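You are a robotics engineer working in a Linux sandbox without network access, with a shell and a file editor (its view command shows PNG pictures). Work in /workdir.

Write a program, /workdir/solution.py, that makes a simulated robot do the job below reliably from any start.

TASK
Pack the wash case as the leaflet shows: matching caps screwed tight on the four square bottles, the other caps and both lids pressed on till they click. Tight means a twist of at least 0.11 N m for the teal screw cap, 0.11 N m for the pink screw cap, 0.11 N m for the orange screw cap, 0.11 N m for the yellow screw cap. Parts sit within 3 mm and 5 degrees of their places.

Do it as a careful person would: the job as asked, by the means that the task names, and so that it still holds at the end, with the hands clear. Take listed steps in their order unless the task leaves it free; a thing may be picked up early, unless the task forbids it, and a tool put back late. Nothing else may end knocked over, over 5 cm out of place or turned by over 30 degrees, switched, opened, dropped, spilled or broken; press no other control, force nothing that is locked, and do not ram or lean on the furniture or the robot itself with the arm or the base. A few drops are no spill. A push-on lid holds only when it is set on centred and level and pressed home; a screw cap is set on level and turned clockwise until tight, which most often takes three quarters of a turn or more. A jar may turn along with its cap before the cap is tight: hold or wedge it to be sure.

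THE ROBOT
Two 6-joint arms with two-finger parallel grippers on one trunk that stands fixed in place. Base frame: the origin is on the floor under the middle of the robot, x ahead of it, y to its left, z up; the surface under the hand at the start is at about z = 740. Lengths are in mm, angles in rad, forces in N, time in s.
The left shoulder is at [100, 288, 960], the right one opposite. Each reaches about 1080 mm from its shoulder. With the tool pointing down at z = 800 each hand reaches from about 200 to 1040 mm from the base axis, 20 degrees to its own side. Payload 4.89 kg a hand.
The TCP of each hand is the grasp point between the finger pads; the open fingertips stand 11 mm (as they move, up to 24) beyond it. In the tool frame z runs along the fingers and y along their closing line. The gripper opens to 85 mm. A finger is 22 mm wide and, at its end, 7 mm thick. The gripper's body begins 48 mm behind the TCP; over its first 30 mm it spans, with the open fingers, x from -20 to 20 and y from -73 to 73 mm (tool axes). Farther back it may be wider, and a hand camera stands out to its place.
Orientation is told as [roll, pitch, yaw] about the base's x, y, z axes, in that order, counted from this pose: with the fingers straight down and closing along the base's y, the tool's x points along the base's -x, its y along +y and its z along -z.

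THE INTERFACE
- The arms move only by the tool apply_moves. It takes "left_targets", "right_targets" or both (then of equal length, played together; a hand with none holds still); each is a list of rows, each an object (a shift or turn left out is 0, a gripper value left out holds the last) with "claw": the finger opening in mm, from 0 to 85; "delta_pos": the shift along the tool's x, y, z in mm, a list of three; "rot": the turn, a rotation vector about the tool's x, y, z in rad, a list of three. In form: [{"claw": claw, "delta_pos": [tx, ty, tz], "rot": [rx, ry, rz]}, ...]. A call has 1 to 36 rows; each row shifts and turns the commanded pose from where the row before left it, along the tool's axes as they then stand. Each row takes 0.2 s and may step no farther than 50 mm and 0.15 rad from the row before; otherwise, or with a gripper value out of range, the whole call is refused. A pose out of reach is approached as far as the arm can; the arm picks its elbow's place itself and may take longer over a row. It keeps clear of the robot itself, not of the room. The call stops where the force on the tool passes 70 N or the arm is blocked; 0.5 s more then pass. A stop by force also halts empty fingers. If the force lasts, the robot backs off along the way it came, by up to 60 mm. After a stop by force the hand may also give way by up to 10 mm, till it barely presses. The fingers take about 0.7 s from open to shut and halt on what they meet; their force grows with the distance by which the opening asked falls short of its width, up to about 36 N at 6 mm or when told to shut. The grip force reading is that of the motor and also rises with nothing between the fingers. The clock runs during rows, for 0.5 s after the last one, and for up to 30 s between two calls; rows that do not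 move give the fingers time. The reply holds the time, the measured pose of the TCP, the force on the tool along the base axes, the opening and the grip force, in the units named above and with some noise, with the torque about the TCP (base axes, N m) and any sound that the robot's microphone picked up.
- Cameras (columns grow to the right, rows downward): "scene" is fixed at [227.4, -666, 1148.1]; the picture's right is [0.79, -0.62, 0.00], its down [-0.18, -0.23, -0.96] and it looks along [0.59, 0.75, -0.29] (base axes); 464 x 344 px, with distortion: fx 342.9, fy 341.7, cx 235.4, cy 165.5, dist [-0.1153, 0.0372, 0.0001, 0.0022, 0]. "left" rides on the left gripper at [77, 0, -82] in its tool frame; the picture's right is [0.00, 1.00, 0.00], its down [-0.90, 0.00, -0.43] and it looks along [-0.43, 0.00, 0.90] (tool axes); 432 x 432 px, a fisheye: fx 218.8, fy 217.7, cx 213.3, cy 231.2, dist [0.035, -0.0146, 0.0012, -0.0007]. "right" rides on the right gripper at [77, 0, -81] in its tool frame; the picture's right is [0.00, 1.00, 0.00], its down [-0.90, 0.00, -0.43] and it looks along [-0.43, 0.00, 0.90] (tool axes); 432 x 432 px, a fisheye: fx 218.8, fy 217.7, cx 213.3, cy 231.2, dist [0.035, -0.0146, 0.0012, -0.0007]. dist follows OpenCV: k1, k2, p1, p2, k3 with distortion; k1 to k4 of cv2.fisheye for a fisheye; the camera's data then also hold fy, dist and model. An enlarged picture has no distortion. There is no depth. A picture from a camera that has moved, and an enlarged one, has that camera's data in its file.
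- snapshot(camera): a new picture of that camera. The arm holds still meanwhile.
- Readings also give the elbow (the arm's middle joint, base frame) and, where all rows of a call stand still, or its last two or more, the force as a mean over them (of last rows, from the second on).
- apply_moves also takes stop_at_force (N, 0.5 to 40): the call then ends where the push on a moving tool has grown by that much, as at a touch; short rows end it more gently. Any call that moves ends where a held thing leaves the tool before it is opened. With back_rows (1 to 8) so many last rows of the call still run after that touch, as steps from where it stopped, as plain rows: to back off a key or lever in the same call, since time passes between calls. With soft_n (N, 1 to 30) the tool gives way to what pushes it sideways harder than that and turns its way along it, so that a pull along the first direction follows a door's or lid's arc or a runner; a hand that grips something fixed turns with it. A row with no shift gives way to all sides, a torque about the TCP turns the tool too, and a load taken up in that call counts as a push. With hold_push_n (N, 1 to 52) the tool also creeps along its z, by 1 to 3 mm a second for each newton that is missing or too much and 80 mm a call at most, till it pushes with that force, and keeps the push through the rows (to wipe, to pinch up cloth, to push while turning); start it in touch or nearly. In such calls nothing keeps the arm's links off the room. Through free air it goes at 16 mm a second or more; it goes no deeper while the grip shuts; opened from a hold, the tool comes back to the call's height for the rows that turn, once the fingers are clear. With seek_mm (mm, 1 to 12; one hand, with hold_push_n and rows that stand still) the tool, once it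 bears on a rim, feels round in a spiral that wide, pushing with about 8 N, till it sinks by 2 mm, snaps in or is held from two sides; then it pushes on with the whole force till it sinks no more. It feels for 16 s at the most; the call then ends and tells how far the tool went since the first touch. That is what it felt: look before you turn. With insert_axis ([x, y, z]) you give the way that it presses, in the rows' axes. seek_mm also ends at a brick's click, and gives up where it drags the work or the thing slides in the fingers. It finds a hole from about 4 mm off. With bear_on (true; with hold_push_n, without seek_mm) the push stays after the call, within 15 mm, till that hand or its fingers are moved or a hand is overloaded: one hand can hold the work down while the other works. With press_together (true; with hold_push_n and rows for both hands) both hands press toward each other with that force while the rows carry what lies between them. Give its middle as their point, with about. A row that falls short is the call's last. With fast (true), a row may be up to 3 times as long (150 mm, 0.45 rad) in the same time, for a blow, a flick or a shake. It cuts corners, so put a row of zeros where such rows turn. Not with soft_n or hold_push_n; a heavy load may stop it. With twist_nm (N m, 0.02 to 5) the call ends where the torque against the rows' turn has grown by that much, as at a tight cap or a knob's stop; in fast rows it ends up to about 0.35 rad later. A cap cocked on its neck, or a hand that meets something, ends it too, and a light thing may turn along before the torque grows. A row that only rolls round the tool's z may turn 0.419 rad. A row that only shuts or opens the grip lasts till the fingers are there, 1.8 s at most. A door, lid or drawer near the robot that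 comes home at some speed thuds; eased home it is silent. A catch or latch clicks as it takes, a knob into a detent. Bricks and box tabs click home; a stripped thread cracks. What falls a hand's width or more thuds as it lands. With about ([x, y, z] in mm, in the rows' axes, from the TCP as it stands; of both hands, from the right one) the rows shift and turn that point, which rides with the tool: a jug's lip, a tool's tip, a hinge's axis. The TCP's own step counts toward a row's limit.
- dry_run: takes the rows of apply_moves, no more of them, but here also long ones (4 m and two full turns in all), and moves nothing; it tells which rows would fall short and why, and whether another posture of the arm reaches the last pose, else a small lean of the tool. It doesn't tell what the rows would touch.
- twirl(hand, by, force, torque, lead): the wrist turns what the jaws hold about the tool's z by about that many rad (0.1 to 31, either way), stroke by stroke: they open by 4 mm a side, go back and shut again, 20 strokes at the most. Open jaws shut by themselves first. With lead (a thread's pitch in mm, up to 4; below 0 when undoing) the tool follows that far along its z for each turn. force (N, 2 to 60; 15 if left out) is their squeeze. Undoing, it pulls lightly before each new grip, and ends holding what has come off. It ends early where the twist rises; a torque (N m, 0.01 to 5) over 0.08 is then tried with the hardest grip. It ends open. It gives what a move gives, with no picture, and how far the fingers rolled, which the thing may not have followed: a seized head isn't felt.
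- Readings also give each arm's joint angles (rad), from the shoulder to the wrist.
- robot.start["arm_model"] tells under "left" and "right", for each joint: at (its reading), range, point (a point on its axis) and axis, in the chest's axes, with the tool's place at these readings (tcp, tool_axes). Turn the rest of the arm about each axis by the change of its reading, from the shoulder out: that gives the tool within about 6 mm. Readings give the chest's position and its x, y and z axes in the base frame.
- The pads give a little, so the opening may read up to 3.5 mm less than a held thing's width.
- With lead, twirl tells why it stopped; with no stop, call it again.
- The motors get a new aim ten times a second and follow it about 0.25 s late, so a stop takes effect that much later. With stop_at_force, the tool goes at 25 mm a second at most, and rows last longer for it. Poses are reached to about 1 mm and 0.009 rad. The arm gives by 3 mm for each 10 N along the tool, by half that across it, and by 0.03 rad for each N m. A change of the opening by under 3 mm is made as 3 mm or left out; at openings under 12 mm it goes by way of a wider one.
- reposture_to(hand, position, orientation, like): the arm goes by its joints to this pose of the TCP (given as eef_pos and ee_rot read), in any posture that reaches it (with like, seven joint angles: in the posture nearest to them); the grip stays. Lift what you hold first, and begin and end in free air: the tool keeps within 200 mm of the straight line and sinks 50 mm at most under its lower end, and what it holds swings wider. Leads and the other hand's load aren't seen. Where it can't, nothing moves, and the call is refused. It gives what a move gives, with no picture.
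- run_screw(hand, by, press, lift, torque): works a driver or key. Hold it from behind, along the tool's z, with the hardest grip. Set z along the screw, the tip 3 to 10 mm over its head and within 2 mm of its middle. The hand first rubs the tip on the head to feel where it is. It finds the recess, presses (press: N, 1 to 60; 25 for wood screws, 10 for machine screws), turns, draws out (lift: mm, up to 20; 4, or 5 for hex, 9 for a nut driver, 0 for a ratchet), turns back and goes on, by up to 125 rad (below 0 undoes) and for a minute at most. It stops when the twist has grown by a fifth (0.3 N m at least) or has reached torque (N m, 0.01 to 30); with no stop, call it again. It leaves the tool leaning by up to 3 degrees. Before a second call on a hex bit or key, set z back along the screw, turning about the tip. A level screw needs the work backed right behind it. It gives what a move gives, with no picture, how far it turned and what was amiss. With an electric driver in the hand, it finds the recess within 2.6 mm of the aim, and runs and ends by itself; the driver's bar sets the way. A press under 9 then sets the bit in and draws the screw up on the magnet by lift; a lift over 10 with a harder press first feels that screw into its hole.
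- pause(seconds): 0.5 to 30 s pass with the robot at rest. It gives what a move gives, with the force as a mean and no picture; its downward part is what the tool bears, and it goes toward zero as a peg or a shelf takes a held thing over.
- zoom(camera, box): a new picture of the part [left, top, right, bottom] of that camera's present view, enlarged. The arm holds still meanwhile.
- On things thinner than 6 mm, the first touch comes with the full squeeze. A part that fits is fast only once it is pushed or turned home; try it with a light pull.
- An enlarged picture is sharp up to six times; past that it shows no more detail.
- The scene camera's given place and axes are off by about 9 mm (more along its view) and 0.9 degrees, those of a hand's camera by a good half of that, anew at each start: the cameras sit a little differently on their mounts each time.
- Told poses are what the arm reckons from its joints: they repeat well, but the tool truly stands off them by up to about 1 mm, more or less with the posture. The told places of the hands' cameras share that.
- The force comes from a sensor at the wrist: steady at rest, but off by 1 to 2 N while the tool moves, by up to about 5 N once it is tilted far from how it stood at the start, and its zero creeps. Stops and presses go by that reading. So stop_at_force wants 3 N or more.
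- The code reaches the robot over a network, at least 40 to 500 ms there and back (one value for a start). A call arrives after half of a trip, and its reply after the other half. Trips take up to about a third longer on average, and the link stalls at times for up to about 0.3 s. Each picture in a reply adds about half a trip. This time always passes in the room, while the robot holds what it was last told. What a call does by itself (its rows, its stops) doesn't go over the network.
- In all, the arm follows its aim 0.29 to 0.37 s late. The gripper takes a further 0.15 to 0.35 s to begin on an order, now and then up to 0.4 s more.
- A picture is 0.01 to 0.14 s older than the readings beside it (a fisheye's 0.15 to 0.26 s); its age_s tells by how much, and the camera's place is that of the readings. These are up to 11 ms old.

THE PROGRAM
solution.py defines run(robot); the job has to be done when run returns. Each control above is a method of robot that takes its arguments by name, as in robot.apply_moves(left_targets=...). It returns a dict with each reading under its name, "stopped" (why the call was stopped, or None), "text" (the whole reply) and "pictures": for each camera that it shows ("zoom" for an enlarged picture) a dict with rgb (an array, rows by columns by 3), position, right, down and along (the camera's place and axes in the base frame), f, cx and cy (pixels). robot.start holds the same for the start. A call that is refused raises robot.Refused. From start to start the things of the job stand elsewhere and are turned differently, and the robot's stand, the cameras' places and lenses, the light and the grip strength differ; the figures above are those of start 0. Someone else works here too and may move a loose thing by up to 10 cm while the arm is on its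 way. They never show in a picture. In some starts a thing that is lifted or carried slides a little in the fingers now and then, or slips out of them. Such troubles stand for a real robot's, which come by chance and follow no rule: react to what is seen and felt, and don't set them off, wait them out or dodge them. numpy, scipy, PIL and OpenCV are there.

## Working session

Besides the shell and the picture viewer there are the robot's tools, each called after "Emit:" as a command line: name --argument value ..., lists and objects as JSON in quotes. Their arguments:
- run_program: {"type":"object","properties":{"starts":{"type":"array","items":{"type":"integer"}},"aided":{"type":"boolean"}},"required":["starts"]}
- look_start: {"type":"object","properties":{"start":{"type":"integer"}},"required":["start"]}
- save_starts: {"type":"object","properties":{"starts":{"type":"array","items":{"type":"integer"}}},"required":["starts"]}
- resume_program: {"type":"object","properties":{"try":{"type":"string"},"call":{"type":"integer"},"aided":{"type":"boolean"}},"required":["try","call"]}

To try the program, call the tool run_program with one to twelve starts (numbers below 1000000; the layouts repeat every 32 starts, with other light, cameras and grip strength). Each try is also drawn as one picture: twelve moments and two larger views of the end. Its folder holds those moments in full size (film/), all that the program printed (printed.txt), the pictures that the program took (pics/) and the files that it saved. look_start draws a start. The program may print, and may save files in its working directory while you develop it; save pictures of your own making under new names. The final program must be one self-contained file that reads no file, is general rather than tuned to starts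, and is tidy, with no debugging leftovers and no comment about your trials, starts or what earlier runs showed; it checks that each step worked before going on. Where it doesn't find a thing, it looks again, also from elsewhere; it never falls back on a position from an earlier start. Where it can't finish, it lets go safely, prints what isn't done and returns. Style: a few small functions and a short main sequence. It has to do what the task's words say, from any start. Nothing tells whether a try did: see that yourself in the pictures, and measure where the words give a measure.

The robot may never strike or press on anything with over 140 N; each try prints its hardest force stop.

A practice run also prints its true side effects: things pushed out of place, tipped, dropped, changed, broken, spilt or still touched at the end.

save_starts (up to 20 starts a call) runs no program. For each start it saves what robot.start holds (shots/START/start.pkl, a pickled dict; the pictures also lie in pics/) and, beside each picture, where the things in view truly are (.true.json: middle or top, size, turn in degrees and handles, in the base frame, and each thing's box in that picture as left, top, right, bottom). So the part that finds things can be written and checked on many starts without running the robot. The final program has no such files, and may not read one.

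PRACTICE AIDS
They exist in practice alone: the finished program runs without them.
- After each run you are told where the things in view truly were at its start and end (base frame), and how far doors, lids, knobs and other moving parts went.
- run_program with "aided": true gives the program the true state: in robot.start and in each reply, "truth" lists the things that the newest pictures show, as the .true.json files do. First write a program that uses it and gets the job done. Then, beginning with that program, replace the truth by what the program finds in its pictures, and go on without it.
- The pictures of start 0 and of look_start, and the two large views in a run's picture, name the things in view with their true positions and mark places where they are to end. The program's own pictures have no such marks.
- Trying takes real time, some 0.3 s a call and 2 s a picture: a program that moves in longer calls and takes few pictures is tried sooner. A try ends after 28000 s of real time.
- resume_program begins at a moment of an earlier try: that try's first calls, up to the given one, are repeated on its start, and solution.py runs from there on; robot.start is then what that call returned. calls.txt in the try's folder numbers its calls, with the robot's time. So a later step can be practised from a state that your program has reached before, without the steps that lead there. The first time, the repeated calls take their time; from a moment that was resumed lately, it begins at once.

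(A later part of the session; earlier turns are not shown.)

View /workdir/v/a.png

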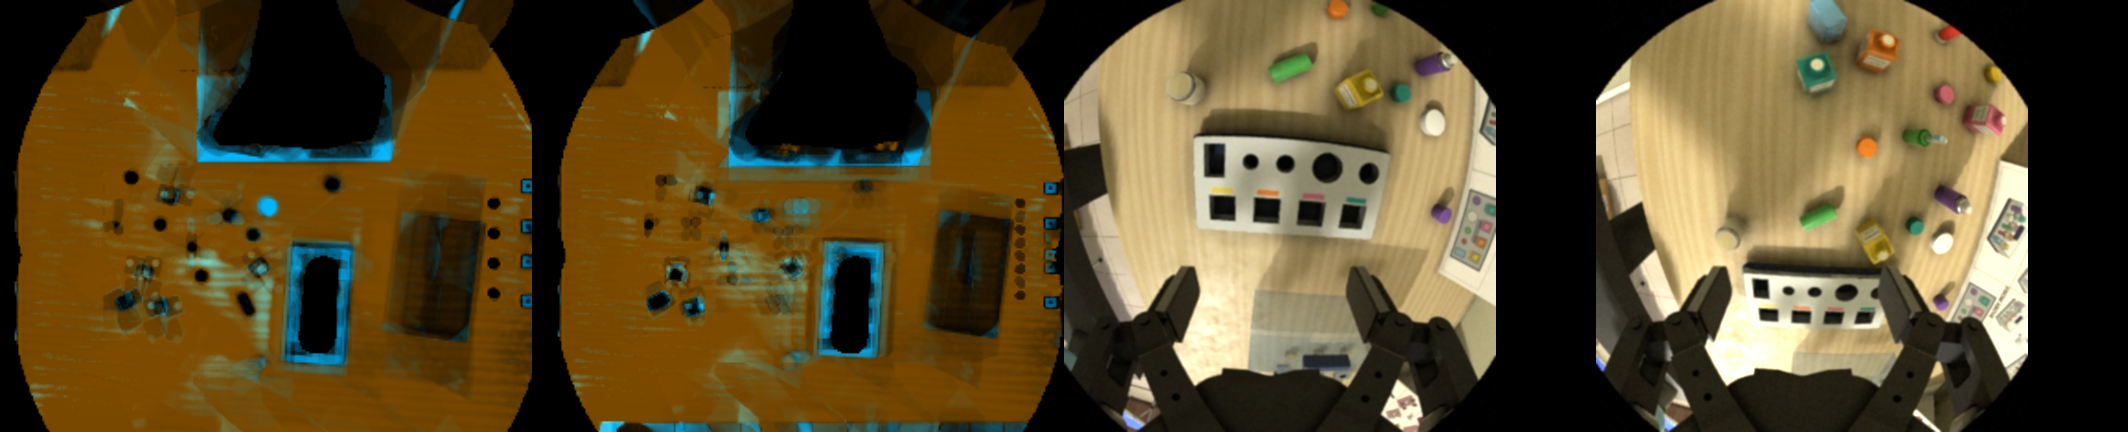

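```bash
cd /workdir && ls && wc -l src/* && cat src/a_shapes.py
```

```text
ba.py
ba2.py
col.py
e1.py
e2.py
e3.py
e4.py
e5.py
e6.py
e7.py
e8.py
fake.py
grid.py
kin0.py
lib.py
m26.npy
m26r.npy
mont.py
pics
runs
shots
showlog.py
solution.py
src
start0
t1.py
t2.py
t3.py
t4.py
t5.py
t6.py
t7.py
t8.py
t9.py
tab.py
truth.py
v
vis0.py
xlib.py
  283 src/a_shapes.py
  256 src/b_vision.py
  183 src/c_plan.py
   79 src/d_arm.py
  144 src/e_scene.py
   19 src/y_debug.py
  964 total
"""Packs the wash case in the order of its leaflet.

The hand cameras are calibrated on the case, every thing is found by its colour and shape, and each part
is then picked, checked in the fingers and set home under force guard. Lengths are in mm, angles in rad.
"""
from functools import lru_cache
from itertools import product

import cv2
import numpy as np
from numpy.linalg import inv, norm
from scipy.spatial import ConvexHull
from scipy.spatial.transform import Rotation

TABLE = 740.0
FLOOR, FOAM = 6.0, 28.0  # heights of the pockets' floor and of the foam's top over the table
PI = np.pi


class Trouble(Exception):
    """A step did not work."""


# ---------------------------------------------------------------- geometry

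def pose(at=(0, 0, 0), yaw=0.0, pitch=0.0, roll=0.0):
    matrix = np.eye(4)
    matrix[:3, :3] = Rotation.from_euler('xyz', [roll, pitch, yaw]).as_matrix()
    matrix[:3, 3] = at
    return matrix


def nudge(step):
    """The pose of a shift and a rotation vector."""
    matrix = pose(step[:3])
    matrix[:3, :3] = Rotation.from_rotvec(step[3:]).as_matrix()
    return matrix


def raised(matrix, by):
    return pose((0, 0, by)) @ matrix


def moved(matrix, points):
    return np.asarray(points, float) @ matrix[:3, :3].T + matrix[:3, 3]


def unit(vectors):
    return vectors / norm(vectors, axis=-1, keepdims=True)


def wrapped(angle):
    return (angle + PI) % (2 * PI) - PI


def lattice(low, high, spacing):
    """Points that fill a box, no farther apart than spacing."""
    axes = [np.linspace(a, b, int(np.ceil(abs(b - a) / spacing)) + 1) for a, b in zip(low, high)]
    return np.array(list(product(*axes)))


def along(ring, spacing):
    """Evenly spaced points on a closed polygon, and its direction at each."""
    sides = np.roll(ring, -1, 0) - ring
    lengths = norm(sides, axis=1)
    ends = np.cumsum(lengths)
    way = np.arange(spacing / 2, ends[-1], spacing)
    side = np.searchsorted(ends, way)
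    direction = unit(sides[side])
    return ring[side] + direction * (way - ends[side] + lengths[side])[:, None], direction


class Piece:
    """A convex solid of one colour."""

    def __init__(self, colour, corners):
        self.colour, self.corners = colour, np.array(corners, float)
        self.planes = np.unique(ConvexHull(self.corners).equations.round(5), axis=0)

    def distance(self, points):
        return (points @ self.planes[:, :3].T + self.planes[:, 3]).max(-1)

    def entry(self, eye, points):
        """The share of the way from eye to each point at which the line enters the piece; inf if never."""
        slope = (points - eye) @ self.planes[:, :3].T + 1e-9
        share = -(eye @ self.planes[:, :3].T + self.planes[:, 3]) / slope
        enter = np.where(slope < 0, share, 0).max(-1)
        return np.where(enter < np.where(slope > 0, share, np.inf).min(-1), enter, np.inf)

    def outline(self, eye, spacing):
        """Points of the silhouette seen from eye, and its direction (the piece lies to the left)."""
        sight = self.corners - eye
        ahead = unit(sight.mean(0))
        right = unit(np.cross(ahead, np.eye(3)[np.argmin(abs(ahead))]))
        flat = sight @ np.c_[right, np.cross(right, ahead)] / (sight @ ahead)[:, None]
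        return along(self.corners[cv2.convexHull(np.float32(1000 * flat), returnPoints=False).ravel()], spacing)

    def rim(self, eye, spacing):
        """The same for the half of an end's rim that is not part of the silhouette."""
        heights = self.corners[:, 2]
        ring = self.corners[heights == heights.max()] if eye[2] > 0 else self.corners[heights == heights.min()][::-1]
        points, directions = along(ring, spacing)
        near = (np.cross(directions, (0, 0, np.sign(eye[2]))) * (eye - points)).sum(1) > 0
        return points[near], directions[near]


def circle(z, radius):
    return [(radius * np.cos(a), radius * np.sin(a), z) for a in np.linspace(0, 2 * PI, 36, endpoint=False)]


def oblong(z, x, y, cut=0.01):
    quarter = [(x, y - cut), (x - cut, y), (cut - x, y), (-x, y - cut)]
    return [(sign * a, sign * b, z) for sign in (1, -1) for a, b in quarter]


def rod(colour, *levels):
    """A round piece from (z, radius) levels."""
    return Piece(colour, [corner for level in levels for corner in circle(*level)])


def block(colour, *levels):
    """A square piece from (z, half length, half width, corner cut) levels."""
    return Piece(colour, [corner for level in levels for corner in oblong(*level)])


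def box(colour, low, high):
    return Piece(colour, list(product(*zip(low, high))))


# ---------------------------------------------------------------- the things of the job

class Thing:
    """Convex pieces that stand on z = 0 of their own frame; the first is the one to look for and to grip."""

    def __init__(self, name, pieces, repeats=1):
        self.name, self.pieces, self.colour = name, pieces, pieces[0].colour
        self.repeats = repeats  # how often it looks the same in a full turn; 0 if it is round
        self.corners = np.vstack([piece.corners for piece in pieces])
        self.height = self.corners[:, 2].max()
        self.middle = (self.corners.min(0) + self.corners.max(0)) / 2
        self.radius = norm(self.corners - self.middle, axis=1).max()
        self.pale = self.colour == 'white' and self.radius < 50
        self.pose = None

    @property
    def centre(self):
        return moved(self.pose, self.middle)

    def distance(self, points):
        local = moved(inv(self.pose), points)
        return np.min([piece.distance(local) for piece in self.pieces], 0)

    def entry(self, eye, points, colour=None):
        back = inv(self.pose)
        eye, points = moved(back, eye), moved(back, points)
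        shares = [piece.entry(eye, points) for piece in self.pieces if colour in (None, piece.colour)]
        return np.min(shares + [np.full(len(points), np.inf)], 0)

    def edges(self, eye, spacing):
        """(colour, points, directions) of the outlines seen from eye, all in the thing's own frame.

        White sides take on the colour of the table, so a white part is also known by its rims.
        """
        rims = [piece for piece in self.pieces if piece.colour == 'white'] if self.pale else []
        return ([(piece.colour, *piece.outline(eye, spacing)) for piece in self.pieces if piece.colour]
                + [(piece.colour, *piece.rim(eye, spacing)) for piece in rims])

    def probes(self, rest):
        """(x, y, z, colour, weight): its colours from above in a pose of rest, and a ring that lacks them."""
        corners, back = moved(rest, self.corners), inv(rest)
        ground = lattice((*corners.min(0)[:2] - 12, 0), (*corners.max(0)[:2] + 12, 0), 4 if self.radius < 200 else 8)
        pieces = [piece for piece in self.pieces if piece.colour]
        tops = np.array([500 * (1 - piece.entry(moved(back, ground + (0, 0, 500)), moved(back, ground)))
                         for piece in pieces])
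        inside = np.flatnonzero(np.isfinite(tops.max(0)))
        apart = norm(ground[:, None] - ground[inside], axis=2)
        ring = np.flatnonzero((apart.min(1) > 6) & (apart.min(1) < 13))
        low = moved(rest, self.pieces[0].corners)[:, 2].min() + 8
        probes = []
        for cells, models, weight in (inside, inside, 0.5), (ring, inside[apart[ring].argmin(1)], -0.5):
            for (x, y, _), top in zip(ground[cells], tops[:, models].T):
                probes += [(x, y, top.max() - 2, pieces[top.argmax()].colour, weight / len(cells)),
                           (x, y, top.max() - 2 if self.radius > 200 else low, self.colour, weight / len(cells))]
        return [(x, y, z, 'pale' if self.pale else colour, weight) for x, y, z, colour, weight in probes]


class Part(Thing):
    """A thing to pack: where it goes in the case, how it is fixed there and how low the fingertips may reach."""

    def __init__(self, name, pieces, repeats, place, fixing, tips, host=None):
        super().__init__(name, pieces, repeats)
        self.place, self.fixing, self.tips, self.host = pose(place), fixing, tips, host
        self.packed = False


POCKETS = {'teal': (-87, 30, 17.5, 17.5), 'pink': (-29, 30, 17.5, 17.5), 'orange': (29, 30, 17.5, 17.5),
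           'yellow': (87, 30, 17.5, 17.5), 'spray': (-98, -32, 14.5), 'pot': (-42, -32, 19.5),
           'brush': (10, -32, 11.5), 'balm': (52, -32, 10), 'soap': (97, -32, 13.5, 21.5)}
BOTTLES = {'teal': 'shampoo', 'pink': 'conditioner', 'orange': 'shower gel', 'yellow': 'lotion'}


class Case(Thing):
    """The case is seen by its foam: the outer edge, the pockets and the colour marks."""

    def __init__(self):
        super().__init__('wash case', [block('white', (0, 128, 66), (FOAM - 0.1, 128, 66))])
        holes = list(POCKETS.values()) + [(POCKETS[colour][0], 6, 14, 3.5) for colour in BOTTLES]
        self.rings = [np.array(oblong(FOAM, 124, 62))] + [
            np.array((circle if len(size) == 1 else oblong)(FOAM, *size))[::-1] + (x, y, 0) for x, y, *size in holes]

    def edges(self, eye, spacing):
        points, directions = zip(*(along(ring, 2 * spacing) for ring in self.rings))
        return [('white', np.vstack(points), np.vstack(directions))]

    def probes(self, rest):
        points = lattice((-136, -72, FOAM), (136, 72, FOAM), 8)
        within = [[cv2.pointPolygonTest(np.float32(ring[:, :2]), tuple(point[:2]), False) > 0 for ring in self.rings]
                  for point in points]
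        foam = np.array([inside[0] and not any(inside[1:]) for inside in within])
        return ([(*point, 'white', 1 / foam.sum() if on else -1 / (~foam).sum()) for point, on in zip(points, foam)]
                + [(POCKETS[colour][0], 6, FOAM, colour, 0.1) for colour in BOTTLES])


def parts_in_order():
    """The parts in the order of the leaflet."""
    def standing(name, pocket, repeats, tips, *pieces):
        return Part(name, pieces, repeats, (*POCKETS[pocket][:2], FLOOR), 'pocket', tips)

    def cap(name, host, seat, fixing, tips, piece):
        return Part(name, [piece], 0, host.place[:3, 3] + (0, 0, seat), fixing, tips, host)

    bottles = [standing(f'{name} bottle', colour, 4, 32,
                        block(colour, (0, 17, 17, 1.5), (56, 17, 17, 1.5), (60, 14, 14, 1.5)),
                        rod(colour, (60, 8), (72, 8)), rod('white', (72, 6.2), (72.2, 6.2)))
               for colour, name in BOTTLES.items()]
    screw_caps = [cap(f'{bottle.colour} screw cap', bottle, 60, 'screw', 3, rod(bottle.colour, (0, 13), (18, 13)))
                  for bottle in bottles]
    brush = standing('toothbrush', 'brush', 0, 26, rod('green', (0, 11), (46, 11)), rod('green', (46, 8), (53, 8)),
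                     rod(None, (53, 5), (90, 5)))
    pot = standing('cream pot', 'pot', 0, 24, rod('white', (0, 19), (36, 19)), rod('white', (36, 16.5), (44, 16.5)),
                   rod('wood', (44, 15), (44.1, 15)))
    spray = standing('spray bottle', 'spray', 0, 30, rod('purple', (0, 14), (53, 14)),
                     rod('white', (53, 10.5), (63, 10.5)), rod('white', (63, 6), (75, 6)))
    soap = standing('soap case', 'soap', 2, 32, block('blue', (0, 13, 21, 1.5), (55, 13, 21, 1.5), (58, 11, 19, 1.5)))
    balm = standing('lip balm', 'balm', 0, 35, rod('red', (10, 9.5), (62, 9.5)), rod(None, (0, 9.5), (10, 9.5)))
    push_caps = [cap('green tube cap', brush, 46, 'snap', 14, rod('green', (0, 11), (48, 11))),
                 cap('white pot lid', pot, 36, 'snap', 3, rod('white', (0, 20), (15, 20))),
                 cap('purple spray cap', spray, 54, 'snap', 5, rod('purple', (0, 14), (26, 14)))]
    lid = Part('clear lid', [block('blue', (88, 7, 40), (112, 7, 40)), block(None, (0, 66, 128), (88, 66, 128))],
               2, (0, 0, 20), 'snap', 91)
    lid.place = lid.place @ pose(yaw=PI / 2)
    return bottles + screw_caps + [brush, pot, spray, soap, balm] + push_caps + [lid]


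def leaflet():
    """It leans back at 60 degrees from its foot line; only its lower half is looked for."""
    def sheet(colour, length):
        return Piece(colour, [(0.5 * up + thick, y, 0.866 * up)
                              for up in (0, length) for y in (-210, 210) for thick in (0, 3)])
    return Thing('leaflet', [sheet('white', 150), sheet(None, 297)])


def fingertip(opening):
    """How far the fingertips stand beyond the TCP."""
    return np.sqrt(57.15 ** 2 - (opening / 2 - 4.9) ** 2) - 32.3


def gripper_boxes(opening):
    """The pads, fingers, knuckles, links and palm as (low, high) corners in the tool's frame."""
    half, tip = opening / 2, fingertip(opening)
    finger = [((-11, half, tip - 38), (11, half + 7, tip)),
              ((-8, half + 7, tip - 38), (8, half + 13, tip - 6)),
              ((-14, half + 2, tip - 46), (14, half + 16, tip - 38)),
              ((-14, half + 2, tip - 58), (14, half + 32, tip - 44)),
              ((-20, 10, -85), (20, max(half + 30, 66), tip - 58))]
    both = [(np.multiply(low, (1, side, 1)), np.multiply(high, (1, side, 1)))
            for low, high in finger for side in (1, -1)]
    return both + [((-20, -24, -85), (20, 24, -48))]


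@lru_cache(None)
def gripper_pieces(opening):
    return [box(None, low, high) for low, high in gripper_boxes(opening)]
```

```bash
cd /workdir && cat src/b_vision.py
```

```text
# ---------------------------------------------------------------- seeing

# log(red / green) and log(blue / green) of each colour, less those of the table's wood
HUES = {'wood': (0, 0), 'white': (-0.1, 0.22), 'teal': (-1.05, 0.2), 'pink': (0.5, 0.48), 'orange': (0.44, -0.72),
        'yellow': (0.03, -0.9), 'purple': (0.2, 0.88), 'green': (-0.6, -0.42), 'red': (0.8, 0.0),
        'blue': (-0.38, 0.46)}
CHANNEL = {colour: index for index, colour in enumerate([*HUES, 'pale'])}
MOUNT_SLACK = (3, 3, 6, 0.006, 0.006, 0.006)


def hue(rgb):
    logs = np.log(rgb + 2)
    return np.stack([logs[..., 0] - logs[..., 1], logs[..., 2] - logs[..., 1], logs[..., 1]], -1)


class Camera:
    """What is learnt about a hand's camera: its mounting error, and how the table's wood looks to it."""

    def __init__(self):
        self.mount, self.wood = np.eye(4), np.zeros(3)

    def likeness(self, rgb):
        """How much each pixel is of each colour of HUES, from 0 to 1."""
        seen = np.float32(hue(rgb) - self.wood)
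        hues = np.float32(list(HUES.values()))
        fit = (seen[..., :2] @ hues.T - (hues ** 2).sum(1) / 2) / 0.01
        odds = np.exp(fit - fit.max(-1, keepdims=True))
        shares = odds / odds.sum(-1, keepdims=True)
        shares[..., CHANNEL['white']] *= np.clip((seen[..., 2] + 1.3) / 0.5, 0, 1)
        return shares


class View:
    """A picture, with the camera that took it and the gripper as it stood."""

    def __init__(self, picture, camera, tool, opening):
        self.picture, self.camera = picture, camera
        self.rgb = cv2.GaussianBlur(np.float32(picture['rgb']), (0, 0), 0.8)
        self.told = told_pose(picture)
        self.opening = round(opening)
        self.gripper = Thing('gripper', gripper_pieces(self.opening))
        self.gripper.pose = tool

    @property
    def pose(self):
        return self.told @ self.camera.mount

    @property
    def eye(self):
        return self.pose[:3, 3]

    def project(self, points):
        return pixels(self.picture, moved(inv(self.pose), points))

    def shows(self, points, margin=3):
        spots, size = self.project(points), len(self.rgb)
        inside = (spots.min(-1) > margin) & (spots.max(-1) < size - 1 - margin)
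        if self.picture.get('model') == 'fisheye':
            inside &= norm(spots - (self.picture['cx'], self.picture['cy']), axis=-1) < 0.55 * size
        return inside

    def sample(self, points, image=None):
        """The image (the picture if none is given) at a two-dimensional array of points in space."""
        spots = np.float32(self.project(points))
        return cv2.remap(self.rgb if image is None else image, spots, None, cv2.INTER_LINEAR)

    def colours(self):
        """The likeness to each colour, and how much paler each white or wooden pixel is than its surroundings."""
        shares = self.camera.likeness(self.rgb)
        change = hue(self.rgb) - hue(np.float32(cv2.medianBlur(np.uint8(self.rgb), 71)))
        pale = np.clip(change @ np.float32([-2, 4, 2]) - 0.2, 0, 1) * shares[..., :2].sum(-1)
        return np.dstack([shares, pale])

    def unmasked(self):
        """1 for the pixels of a whole picture that show the room, 0 for the gripper and the lens's rim."""
        size = len(self.rgb)
        mask = np.zeros((size, size), np.uint8)
        cv2.circle(mask, (int(self.picture['cx']), int(self.picture['cy'])), int(0.55 * size), 1, -1)
        for low, high in gripper_boxes(self.opening):
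            spots = self.project(moved(self.gripper.pose, lattice(low, high, 8)))
            cv2.fillConvexPoly(mask, cv2.convexHull(np.int32(spots)), 0)
        return np.float32(cv2.erode(mask, np.ones((7, 7), np.uint8)))


def told_pose(picture):
    told = pose(picture['position'])
    told[:3, :3] = Rotation.from_matrix(np.c_[picture['right'], picture['down'], picture['along']]).as_matrix()
    return told


def pixels(picture, local):
    """Where points, given in the camera's own axes, lie in a picture."""
    if picture.get('model') == 'fisheye':
        off = np.hypot(local[..., 0], local[..., 1]) + 1e-9
        angle = np.minimum(np.arctan2(off, local[..., 2]), 1.5)
        scale = angle * np.polyval([*picture['dist'][::-1], 1], angle ** 2) / off
    else:
        scale = 1 / np.maximum(local[..., 2], 1)
    focal = picture['f'], picture.get('fy', picture['f'])
    return local[..., :2] * scale[..., None] * focal + (picture['cx'], picture['cy'])


def learn_wood(views):
    """The middle colour of the table in the given pictures of one camera."""
    ground = lattice((450, -300, TABLE), (880, 520, TABLE), 10)[None]
    seen = [hue(view.sample(ground))[view.sample(ground, view.unmasked()) > 0.99] for view in views]
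    views[0].camera.wood = np.median(np.vstack(seen), 0)


class TopView:
    """Maps of the colours at each height over the table, as the mean of several whole pictures."""
    CELL, LAYER = 4, 6

    def __init__(self, views):
        self.views, self.maps = views, {}
        self.xs, self.ys = np.arange(300, 1240, self.CELL), np.arange(-560, 680, self.CELL)
        self.masks = [view.unmasked() for view in views]
        self.images = [view.colours() for view in views]

    def ground(self, z):
        return np.stack(np.broadcast_arrays(self.xs[:, None], self.ys, TABLE + z), -1)

    def at(self, z):
        layer = round(z / self.LAYER)
        if layer not in self.maps:
            points, total, weights = self.ground(layer * self.LAYER), 0, 0.02
            for view, mask, image in zip(self.views, self.masks, self.images):
                weight = np.float32(view.sample(points, mask) * unit(view.eye - points)[..., 2] ** 3)[..., None]
                total, weights = total + weight * view.sample(points, image), weights + weight
            self.maps[layer] = total / weights
        return self.maps[layer]

    def match(self, probes, yaw):
        """How well the probes fit at each cell when they are turned by yaw."""
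        kernels, cos, sin = {}, np.cos(yaw), np.sin(yaw)
        half = int(max(np.hypot(x, y) for x, y, *_ in probes) / self.CELL) + 1
        for x, y, z, colour, weight in probes:
            kernel = kernels.setdefault((round(z / self.LAYER), colour), np.zeros((2 * half + 1,) * 2, np.float32))
            kernel[half + round((x * cos - y * sin) / self.CELL), half + round((x * sin + y * cos) / self.CELL)] += weight
        return sum(cv2.filter2D(self.at(layer * self.LAYER)[..., CHANNEL[colour]], -1, kernel)
                   for (layer, colour), kernel in kernels.items())

    def candidates(self, thing, rest, yaws, allowed):
        """The scores and poses of the thing's best fits in a pose of rest among the allowed cells, best first."""
        probes = thing.probes(rest)
        scores = np.array([np.where(allowed, self.match(probes, yaw), -1) for yaw in yaws])
        while scores.max() > 0.1:
            turn, row, column = np.unravel_index(scores.argmax(), scores.shape)
            yield scores.max(), pose((self.xs[row], self.ys[column], TABLE), yaws[turn]) @ rest
            scores[:, max(row - 6, 0):row + 7, max(column - 6, 0):column + 7] = -1

    def footprint(self, things, margin):
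        """The cells that lie under the things or within margin of them."""
        cells = np.zeros((len(self.xs), len(self.ys)), np.uint8)
        for thing in things:
            spots = (moved(thing.pose, thing.corners)[:, 1::-1] - (self.ys[0], self.xs[0])) / self.CELL
            cv2.fillConvexPoly(cells, cv2.convexHull(np.int32(spots.round())), 1)
        return cv2.distanceTransform(1 - cells, cv2.DIST_L2, 3) * self.CELL <= margin

    def tabletop(self):
        """The cells that have wood around them."""
        return cv2.GaussianBlur(self.at(0)[..., CHANNEL['wood']], (0, 0), 7) > 0.2


def table_edge(views):
    """The y of the table's left edge, or None if the pictures show none; and how far they show the table."""
    ys = np.arange(540, 820)
    points = np.stack(np.broadcast_arrays(np.arange(480, 880, 4)[:, None], ys, TABLE), -1)
    seen = np.vstack([view.sample(points, view.unmasked()) > 0.99 for view in views])
    hues = np.ma.array(np.vstack([hue(view.sample(points)) for view in views]), mask=~np.dstack([seen] * 3))
    shown = seen[:, 8:].sum(0) > 25
    change = norm(np.ma.median(hues[:, 8:] - hues[:, :-8], 0).filled(0) * (1, 1, 0.4), axis=1) * shown
    return (ys[np.argmax(change > 0.12) + 8] if change.max() > 0.12 else None), ys[shown.sum()]


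def visible_edges(view, thing, others):
    """The thing's outlines that the view should show, as (colour, points, directions) in the base frame."""
    eye = view.eye
    spacing = max(1.5, 3 * norm(thing.centre - eye) / view.picture['f'])
    near = [other for other in others
            if norm(np.cross(other.centre - eye, unit(thing.centre - eye))) < other.radius + 1.5 * thing.radius]
    for colour, points, directions in thing.edges(moved(inv(thing.pose), eye), spacing):
        points, directions = moved(thing.pose, points), directions @ thing.pose[:3, :3].T
        beside = points + unit(np.cross(points - eye, directions))
        seen = view.shows(points)
        if not isinstance(thing, Case):
            seen &= thing.entry(eye, beside) > 1
        for other in near + [view.gripper]:
            seen &= np.minimum(other.entry(eye, beside), other.entry(eye, 2 * points - beside)) > 0.995
        for other in near + [thing] if colour != 'white' else []:
            seen &= np.isinf(other.entry(eye, beside, colour))  # no edge shows against the same colour
        if seen.any():
            yield colour, points[seen], directions[seen]


def nearest_edges(view, colour, points, directions, reach):
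    """How far outward of each point the picture shows an edge with that colour inside, and how clearly."""
    outward = unit(np.cross(points - view.eye, directions))
    pixel = norm(points.mean(0) - view.eye) / view.picture['f']
    step = max(reach / 12, pixel / 2, 0.12)
    offsets = np.arange(-20, 21) * step
    lines = points[:, None] + offsets[:, None] * outward[:, None]
    profile = np.mean([view.sample(lines + side * max(1.5 * pixel, 0.5) * directions[:, None]) for side in (-1, 0, 1)], 0)
    means = sum(profile[:, i:i + 38] for i in range(4)) / 4
    deep, inner, outer, offsets = means[:, :30], means[:, 3:33], means[:, 7:37], offsets[7:37] - step / 2
    contrast = norm((hue(inner) - hue(outer)) * (1, 1, 0.4), axis=-1)
    likeness = view.camera.likeness(deep)
    inside = likeness[..., CHANNEL[colour]] + 0.5 * likeness[..., CHANNEL['wood']] * (colour == 'white')
    clarity = np.minimum(contrast, 0.8) ** 0.5 * contrast ** 0.25 * inside
    peak = (clarity * np.exp(-(offsets / max(reach, 2 * pixel)) ** 2 / 2)).argmax(1)
    rows = np.arange(len(points))
    rise = ((inner - outer) * (inner - outer)[rows, peak][:, None]).sum(-1)
    rise *= abs(np.arange(30) - peak[:, None]) <= 4
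    rise = np.maximum(rise - rise.max(1, keepdims=True) / 2, 1e-9)
    return outward, rise @ offsets / rise.sum(1), np.clip(clarity[rows, peak] / 0.15 - 0.5, 0, 1), pixel


def slopes(frame, points, normals):
    """How points move along their normals with a small shift and turn in the axes of frame."""
    points, normals = moved(inv(frame), points), normals @ frame[:3, :3]
    return np.c_[normals, np.cross(points, normals)]


def fit(thing, views, slack, others=(), reach=5.0, axes=np.eye(4), calibrate=False):
    """Moves the thing's pose onto its edges in the views and returns the share of its outline that is seen there.

    slack: how far it may be off, as three shifts and three turns about its centre along the given axes.
    With calibrate, the camera's mounting error is fitted too.
    """
    frame = axes.copy()
    frame[:3, 3] = thing.centre
    start, error, share = inv(frame) @ thing.pose, np.zeros(12), 0.0
    spread = np.r_[slack, np.multiply(MOUNT_SLACK, 1 if calibrate else 1e-6)]
    for reach in np.geomspace(reach, 1, 3 + int(np.log2(reach))):
        rows, misses, weights, hits = [], [], [], []
        for view in views:
            for colour, points, directions in visible_edges(view, thing, others):
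                outward, miss, clear, pixel = nearest_edges(view, colour, points, directions, reach)
                rows.append(np.c_[slopes(frame, points, outward), -slopes(view.pose, points, outward)])
                misses.append(miss)
                weights.append(np.c_[clear / (0.2 + 2 * pixel), np.full(len(miss), max(reach / 3, 0.6 * pixel))])
                hits.append(clear * (abs(miss) < 0.4 + pixel))
        if sum(map(len, misses)) < 12:
            return 0.0
        rows, misses, (weight, scale) = np.vstack(rows) * spread, np.concatenate(misses), np.vstack(weights).T
        step = np.zeros(12)
        for _ in range(4):
            trust = weight ** 2 / (1 + ((misses - rows @ step) / scale) ** 2)
            step = np.linalg.solve(rows.T * trust @ rows + np.eye(12), rows.T * trust @ misses - error / spread)
        error, share = error + step * spread, np.concatenate(hits).mean()
        thing.pose = frame @ nudge(error[:6]) @ start
        if calibrate:
            views[0].camera.mount = nudge(error[6:])
    return share
```

```bash
cd /workdir && cat src/c_plan.py src/d_arm.py
```

```text
# ---------------------------------------------------------------- reach and clearance

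DOWN = np.diag([-1.0, 1, -1, 1])  # the tool's axes at zero roll, pitch and yaw
SAFE = TABLE + 120  # nothing but the leaflet stands as high
SIDES = {'left': 1, 'right': -1}
MOST_TILT = 0.92


def posture(side, tools):
    """For poses of a tool: the arm's heading, its stretch, its last joint's angle and points along its wrist."""
    sign, fingers, back = SIDES[side], tools[:, :3, 2], -tools[:, :3, 0]
    shoulder, wrist = np.array([60, 420 * sign, 960]), tools[:, :3, 3] - 242 * fingers
    x, y, _ = (wrist - shoulder).T
    heading = np.arctan2(y, x) + sign * np.arcsin(134 / np.maximum(np.hypot(x, y), 134))
    across = np.c_[-np.sin(heading), np.cos(heading), 0 * heading]
    link = unit(np.cross(fingers, across))
    bend = wrist - 100 * link + 127 * sign * across
    roll = np.arctan2((np.cross(back, link) * fingers).sum(1), (link * back).sum(1))
    points = ([wrist + way * fingers for way in (-20, 30, 75, 120)] + [wrist - 55 * link]
              + [bend - way * sign * across for way in (-30, 20, 70, 127)]
              + [bend + way * unit(shoulder - bend) for way in (60, 120, 180)])
    return heading, norm(bend - shoulder, axis=1), roll, np.stack(points, 1)


@lru_cache(None)
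def hand_spheres(opening):
    """Centres and radii, in the tool's frame, that cover the gripper, its camera and the box behind it."""
    points = np.vstack([lattice(low, high, 11 if index < 4 else 20)
                        for index, (low, high) in enumerate(gripper_boxes(opening))])
    balls = np.array([(81, 0, -99, 22), (52, 0, -116, 10), (-42, 0, -101, 28), (0, 0, -88, 18)])
    return np.vstack([points, balls[:, :3]]), np.r_[np.zeros(len(points)), balls[:, 3]]


def hand_points(tools, opening):
    return tools[:, None, :3, 3] + hand_spheres(round(opening))[0] @ tools[:, :3, :3].transpose(0, 2, 1)


def clearance(points, radii, things):
    """The least gap, up to 20, between each row of spheres and the things."""
    radii = np.broadcast_to(radii, points.shape[:2])
    gaps = np.full(radii.shape, 20.0)
    for thing in things:
        near = norm(points - thing.centre, axis=-1) < thing.radius + radii + 20
        gaps[near] = np.minimum(gaps[near], thing.distance(points[near]) - radii[near])
    return gaps.min(1)


def room(side, tools, opening, things):
    """The least gap between the things and the hand, wrist and forearm for each pose of the tool."""
    wrist = posture(side, tools)[3]
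    radii = np.r_[hand_spheres(round(opening))[1], np.full(wrist.shape[1], 42)]
    return clearance(np.hstack([hand_points(tools, opening), wrist]), radii, things)


def strain(side, tools):
    """How awkward each pose of the tool is for the arm: inf if it is out of reach."""
    _, stretch, roll, _ = posture(side, tools)
    able = (stretch < 808) & (stretch > 260) & (abs(roll) < 2.9) & (SIDES[side] * tools[:, 1, 3] > -260)
    tilt = np.arccos(np.minimum(-tools[:, 2, 2], 1))
    return np.where(able, np.maximum(stretch - 740, 0) / 30 + 0.2 * abs(roll) + 4 * tilt, np.inf)


def effort(side, tools, opening, things, ground=()):
    """The strain plus a price for nearness to the things; the ground only must not be touched."""
    cost = strain(side, tools)
    able = np.isfinite(cost)
    gap, height = (room(side, tools[able], opening, group) for group in (things, ground))
    cost[able] += np.where((gap > 2) & (height > 0.5), (20 - gap) ** 2 / 60, np.inf)
    return cost


def coordinates(side, tool):
    """x, y, z, yaw, pitch and roll of a tool, with the yaw on the side that the arm's last joint allows."""
    roll, pitch, yaw = Rotation.from_matrix((tool @ DOWN)[:3, :3]).as_euler('xyz')
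    heading = posture(side, tool[None])[0][0]
    return np.r_[tool[:3, 3], heading + wrapped(yaw - heading), pitch, roll]


def between(side, start, goal, shift=45, turn=0.13):
    """Poses of a tool from start to goal, in steps no longer than shift and turn."""
    start, goal = coordinates(side, start), coordinates(side, goal)
    way = goal - start
    steps = max(norm(way[:3]) / shift, (norm(way[3:5]) + abs(way[5])) / turn, 1)
    return np.array([pose(point[:3], *point[3:]) @ DOWN for point in np.linspace(start, goal, int(np.ceil(steps)) + 1)])


def at_height(tool, z):
    return raised(tool, z - tool[2, 3])


def overhead(tool, load=None):
    """The pose above a tool's at which its fingers, and the points of its load, pass over all on the table."""
    lowest = moved(tool, [(11, 0, 24), (-11, 0, 24)] if load is None else load)[:, 2].min()
    return raised(tool, max(SAFE - lowest, 25))


def route(side, start, goal, opening, things, load=None):
    """Waypoints from start to goal: up, across and down; as low and as direct as the things allow."""
    def gaps(tools):
        carried = 20 if load is None else clearance(np.array([moved(tool, load) for tool in tools]), 0, things)
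        return np.minimum(room(side, tools, opening, things), carried)

    tightest = min(gaps(np.array([start, goal]))) - 1
    for least, lift, nearer in product((10, tightest), range(0, 200, 20), (0, 100, 250)):
        way = [at_height(end, max(end[2, 3], min(start[2, 3], goal[2, 3]) + lift)) for end in (start, goal)]
        if nearer:
            middle = (coordinates(side, way[0]) + coordinates(side, way[1])) / 2 - (nearer, 0, 0, 0, 0, 0)
            way.insert(1, pose(middle[:3], *middle[3:]) @ DOWN)
        tools = np.vstack([between(side, a, b, 15, 0.1)[1:] for a, b in zip(way, way[1:])])
        if np.isfinite(strain(side, tools)).all() and min(gaps(tools)) > least:
            return way + [goal]
    raise Trouble('there is no clear way for the arm')


# ---------------------------------------------------------------- choosing grips

def resting(part, up):
    """The part's pose at rest on z = 0 with its middle over the origin and its own direction up pointing up."""
    rest = np.eye(4)
    rest[:3, :3] = Rotation.align_vectors([(0, 0, 1)], [up])[0].as_matrix()
    return pose((*-moved(rest, part.middle)[:2], -moved(rest, part.corners)[:, 2].min())) @ rest


def width(part, grip):
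    return np.ptp(part.pieces[0].corners @ grip[:3, 1])


def grips(part):
    """(grip, up): the tool's poses in the part's frame, with the part's direction that is to end pointing up."""
    now, body = part.pose[2, :3], part.pieces[0].corners
    level = np.arctan2(now[1], now[0]) if abs(now[2]) < 0.95 and not part.repeats else 0
    for yaw, pitch in product(np.arange(0, 2 * PI, PI / 2 if part.repeats else PI / 12), np.arange(-12, 12) * PI / 12):
        grip = pose((body.min(0) + body.max(0)) / 2, level + yaw, pitch) @ DOWN
        fingers, closing = grip[:3, 2], grip[:3, 1]
        if -fingers @ now < np.cos(MOST_TILT) or abs(closing @ now) > 0.2 or width(part, grip) > 60:
            continue
        aside = np.cross(closing, (0, 0, 1))
        up = np.array([0, 0, 1.0]) if now[2] > -0.7 else -aside * np.sign(aside @ fingers + 1e-6)
        if -fingers @ up < np.cos(MOST_TILT):
            continue
        grip = grip @ pose((0, 0, 10 - fingertip(width(part, grip))))
        for direction, spare in (now, 2), (up, part.tips if up[2] > 0.9 else 2):
            tips = moved(grip, [(x, 0, fingertip(width(part, grip))) for x in (-11, 11)]) @ direction
            grip[:3, 3] += direction * max((part.corners @ direction).min() + spare - tips.min(), 0)
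        yield grip, up


def reaching(side, tools, opening, things, ground, loads):
    """The effort of going down to each pose of the tool from above."""
    above = np.array([overhead(tool, load) for tool, load in zip(tools, loads)])
    cost = effort(side, tools, opening, things, ground)
    for stage in (tools + above) / 2, above:
        able = np.isfinite(cost)
        cost[able] = np.maximum(cost[able], effort(side, stage[able], opening, things, ground))
    return np.where(tools[:, 2, 0] > -0.35, cost, np.inf)  # the camera must not hang under the hand


def pick_options(part, things, ground):
    """(effort, side, grip, up) for each way to take the part, the easiest first."""
    choices, options = list(grips(part)), []
    for side, across in product(SIDES, {round(width(part, grip)) for grip, _ in choices}):
        chosen = [(grip, up) for grip, up in choices if round(width(part, grip)) == across]
        tools = np.array([part.pose @ grip for grip, _ in chosen])
        costs = reaching(side, tools, across + 9, things, ground, [None] * len(tools))
        options += [(cost, side, *choice) for cost, choice in zip(costs, chosen) if np.isfinite(cost)]
    return sorted(options, key=lambda option: option[0])


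def best_transfer(part, options, targets, things, ground):
    """(effort, side, grip, target) for the easiest pair of a pick and a set-down; targets(up) lists the latter."""
    best, tried = (np.inf,), set()
    for cost, side, grip, up in options:
        kind = side, round(width(part, grip)), *np.round([grip[:3, 0] @ up, grip[:3, 2] @ up], 1)
        if cost < best[0] and kind not in tried:
            tried.add(kind)
            poses = np.array(targets(up))
            load = moved(inv(grip), part.corners)
            costs = cost + reaching(side, poses @ grip, width(part, grip) + 8, things, ground, [load] * len(poses))
            if costs.min() < best[0]:
                best = costs.min(), side, grip, poses[costs.argmin()]
    return best


# ---------------------------------------------------------------- the arms

class Arm:
    """One arm with its latest readings, its camera and the part that it holds."""

    def __init__(self, robot, side):
        self.robot, self.side, self.camera = robot, side, Camera()
        self.load, self.grip = None, None  # the grip is the tool's pose in the frame of the load
        self.read(robot.start)
        self.lens = robot.start['pictures'][side]
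        self.lens_pose = inv(self.pose) @ told_pose(self.lens)
        self.rest = pose((400, 430 if side == 'left' else -500, 1050)) @ DOWN

    def read(self, reply):
        self.stand(pose(reply[f'{self.side}_eef_pos'], *reply[f'{self.side}_ee_rot'][::-1]) @ DOWN)
        self.opening, self.text = reply[f'{self.side}_width'], reply['text']
        self.force, self.moment = (np.array(reply[f'{self.side}_{name}']) for name in ('contact_force', 'moment'))
        return reply['stopped']

    def stand(self, tool):
        self.pose = tool
        if self.load:
            self.load.pose = tool @ inv(self.grip)

    def carried(self):
        """Points of the load in the tool's frame."""
        return self.load and moved(inv(self.grip), lattice(self.load.corners.min(0), self.load.corners.max(0), 20))

    def play(self, rows, **options):
        """Runs rows and returns why they were stopped, if they were."""
        for first in range(0, len(rows), 36):
            stopped = self.read(self.robot.apply_moves(**{f'{self.side}_targets': rows[first:first + 36]}, **options))
            if stopped and 'left the tool' in stopped:
                self.load = None
                raise Trouble('the part slipped out of the fingers')
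            if stopped:
                return stopped
        return None

    def rows(self, *waypoints, shift=45, opening=None):
        """Rows through the waypoints that come to rest at each."""
        rows = []
        for start, goal in zip((self.pose, *waypoints), waypoints):
            tools = between(self.side, start, goal, shift)
            if np.abs(start - goal).max() > 1e-6:
                rows += [{'delta_pos': step[:3, 3].tolist(), 'rot': Rotation.from_matrix(step[:3, :3]).as_rotvec().tolist()}
                         for step in inv(tools[:-1]) @ tools[1:]] + [{}, {}]
        return [row if opening is None else {**row, 'claw': float(min(opening, 85))} for row in rows]

    def move(self, *waypoints, **options):
        """Moves through free air."""
        stopped = self.play(self.rows(*waypoints, **options))
        if stopped or norm(self.pose[:3, 3] - waypoints[-1][:3, 3]) > 15:
            raise Trouble(f'the {self.side} arm did not get there: {stopped or "out of reach"}')

    def feel(self, goal, force=6, shift=5):
        """Moves slowly and tells whether something was touched."""
        return bool(self.play(self.rows(goal, shift=shift), stop_at_force=force))

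    def claw(self, opening):
        self.play([{'claw': float(min(opening, 85))}])

    def view(self, picture):
        self.stand(told_pose(picture) @ inv(self.lens_pose))
        return View(picture, self.camera, self.pose, self.opening)

    def snapshot(self):
        return self.view(self.robot.snapshot(camera=self.side)['pictures'][self.side])

    def zoom(self, points):
        """An enlarged picture of the points, as far as the camera shows them."""
        size = len(self.lens['rgb'])
        spots = pixels(self.lens, moved(inv(self.pose @ self.lens_pose @ self.camera.mount), points)).clip(0, size)
        half = np.clip(np.ptp(spots, axis=0).max() / 2 + 10, 36, 140)
        middle = np.clip((spots.min(0) + spots.max(0)) / 2, half, size - half)
        reply = self.robot.zoom(camera=self.side, box=[int(edge) for edge in np.r_[middle - half, middle + half]])
        return self.view(reply['pictures']['zoom'])
```

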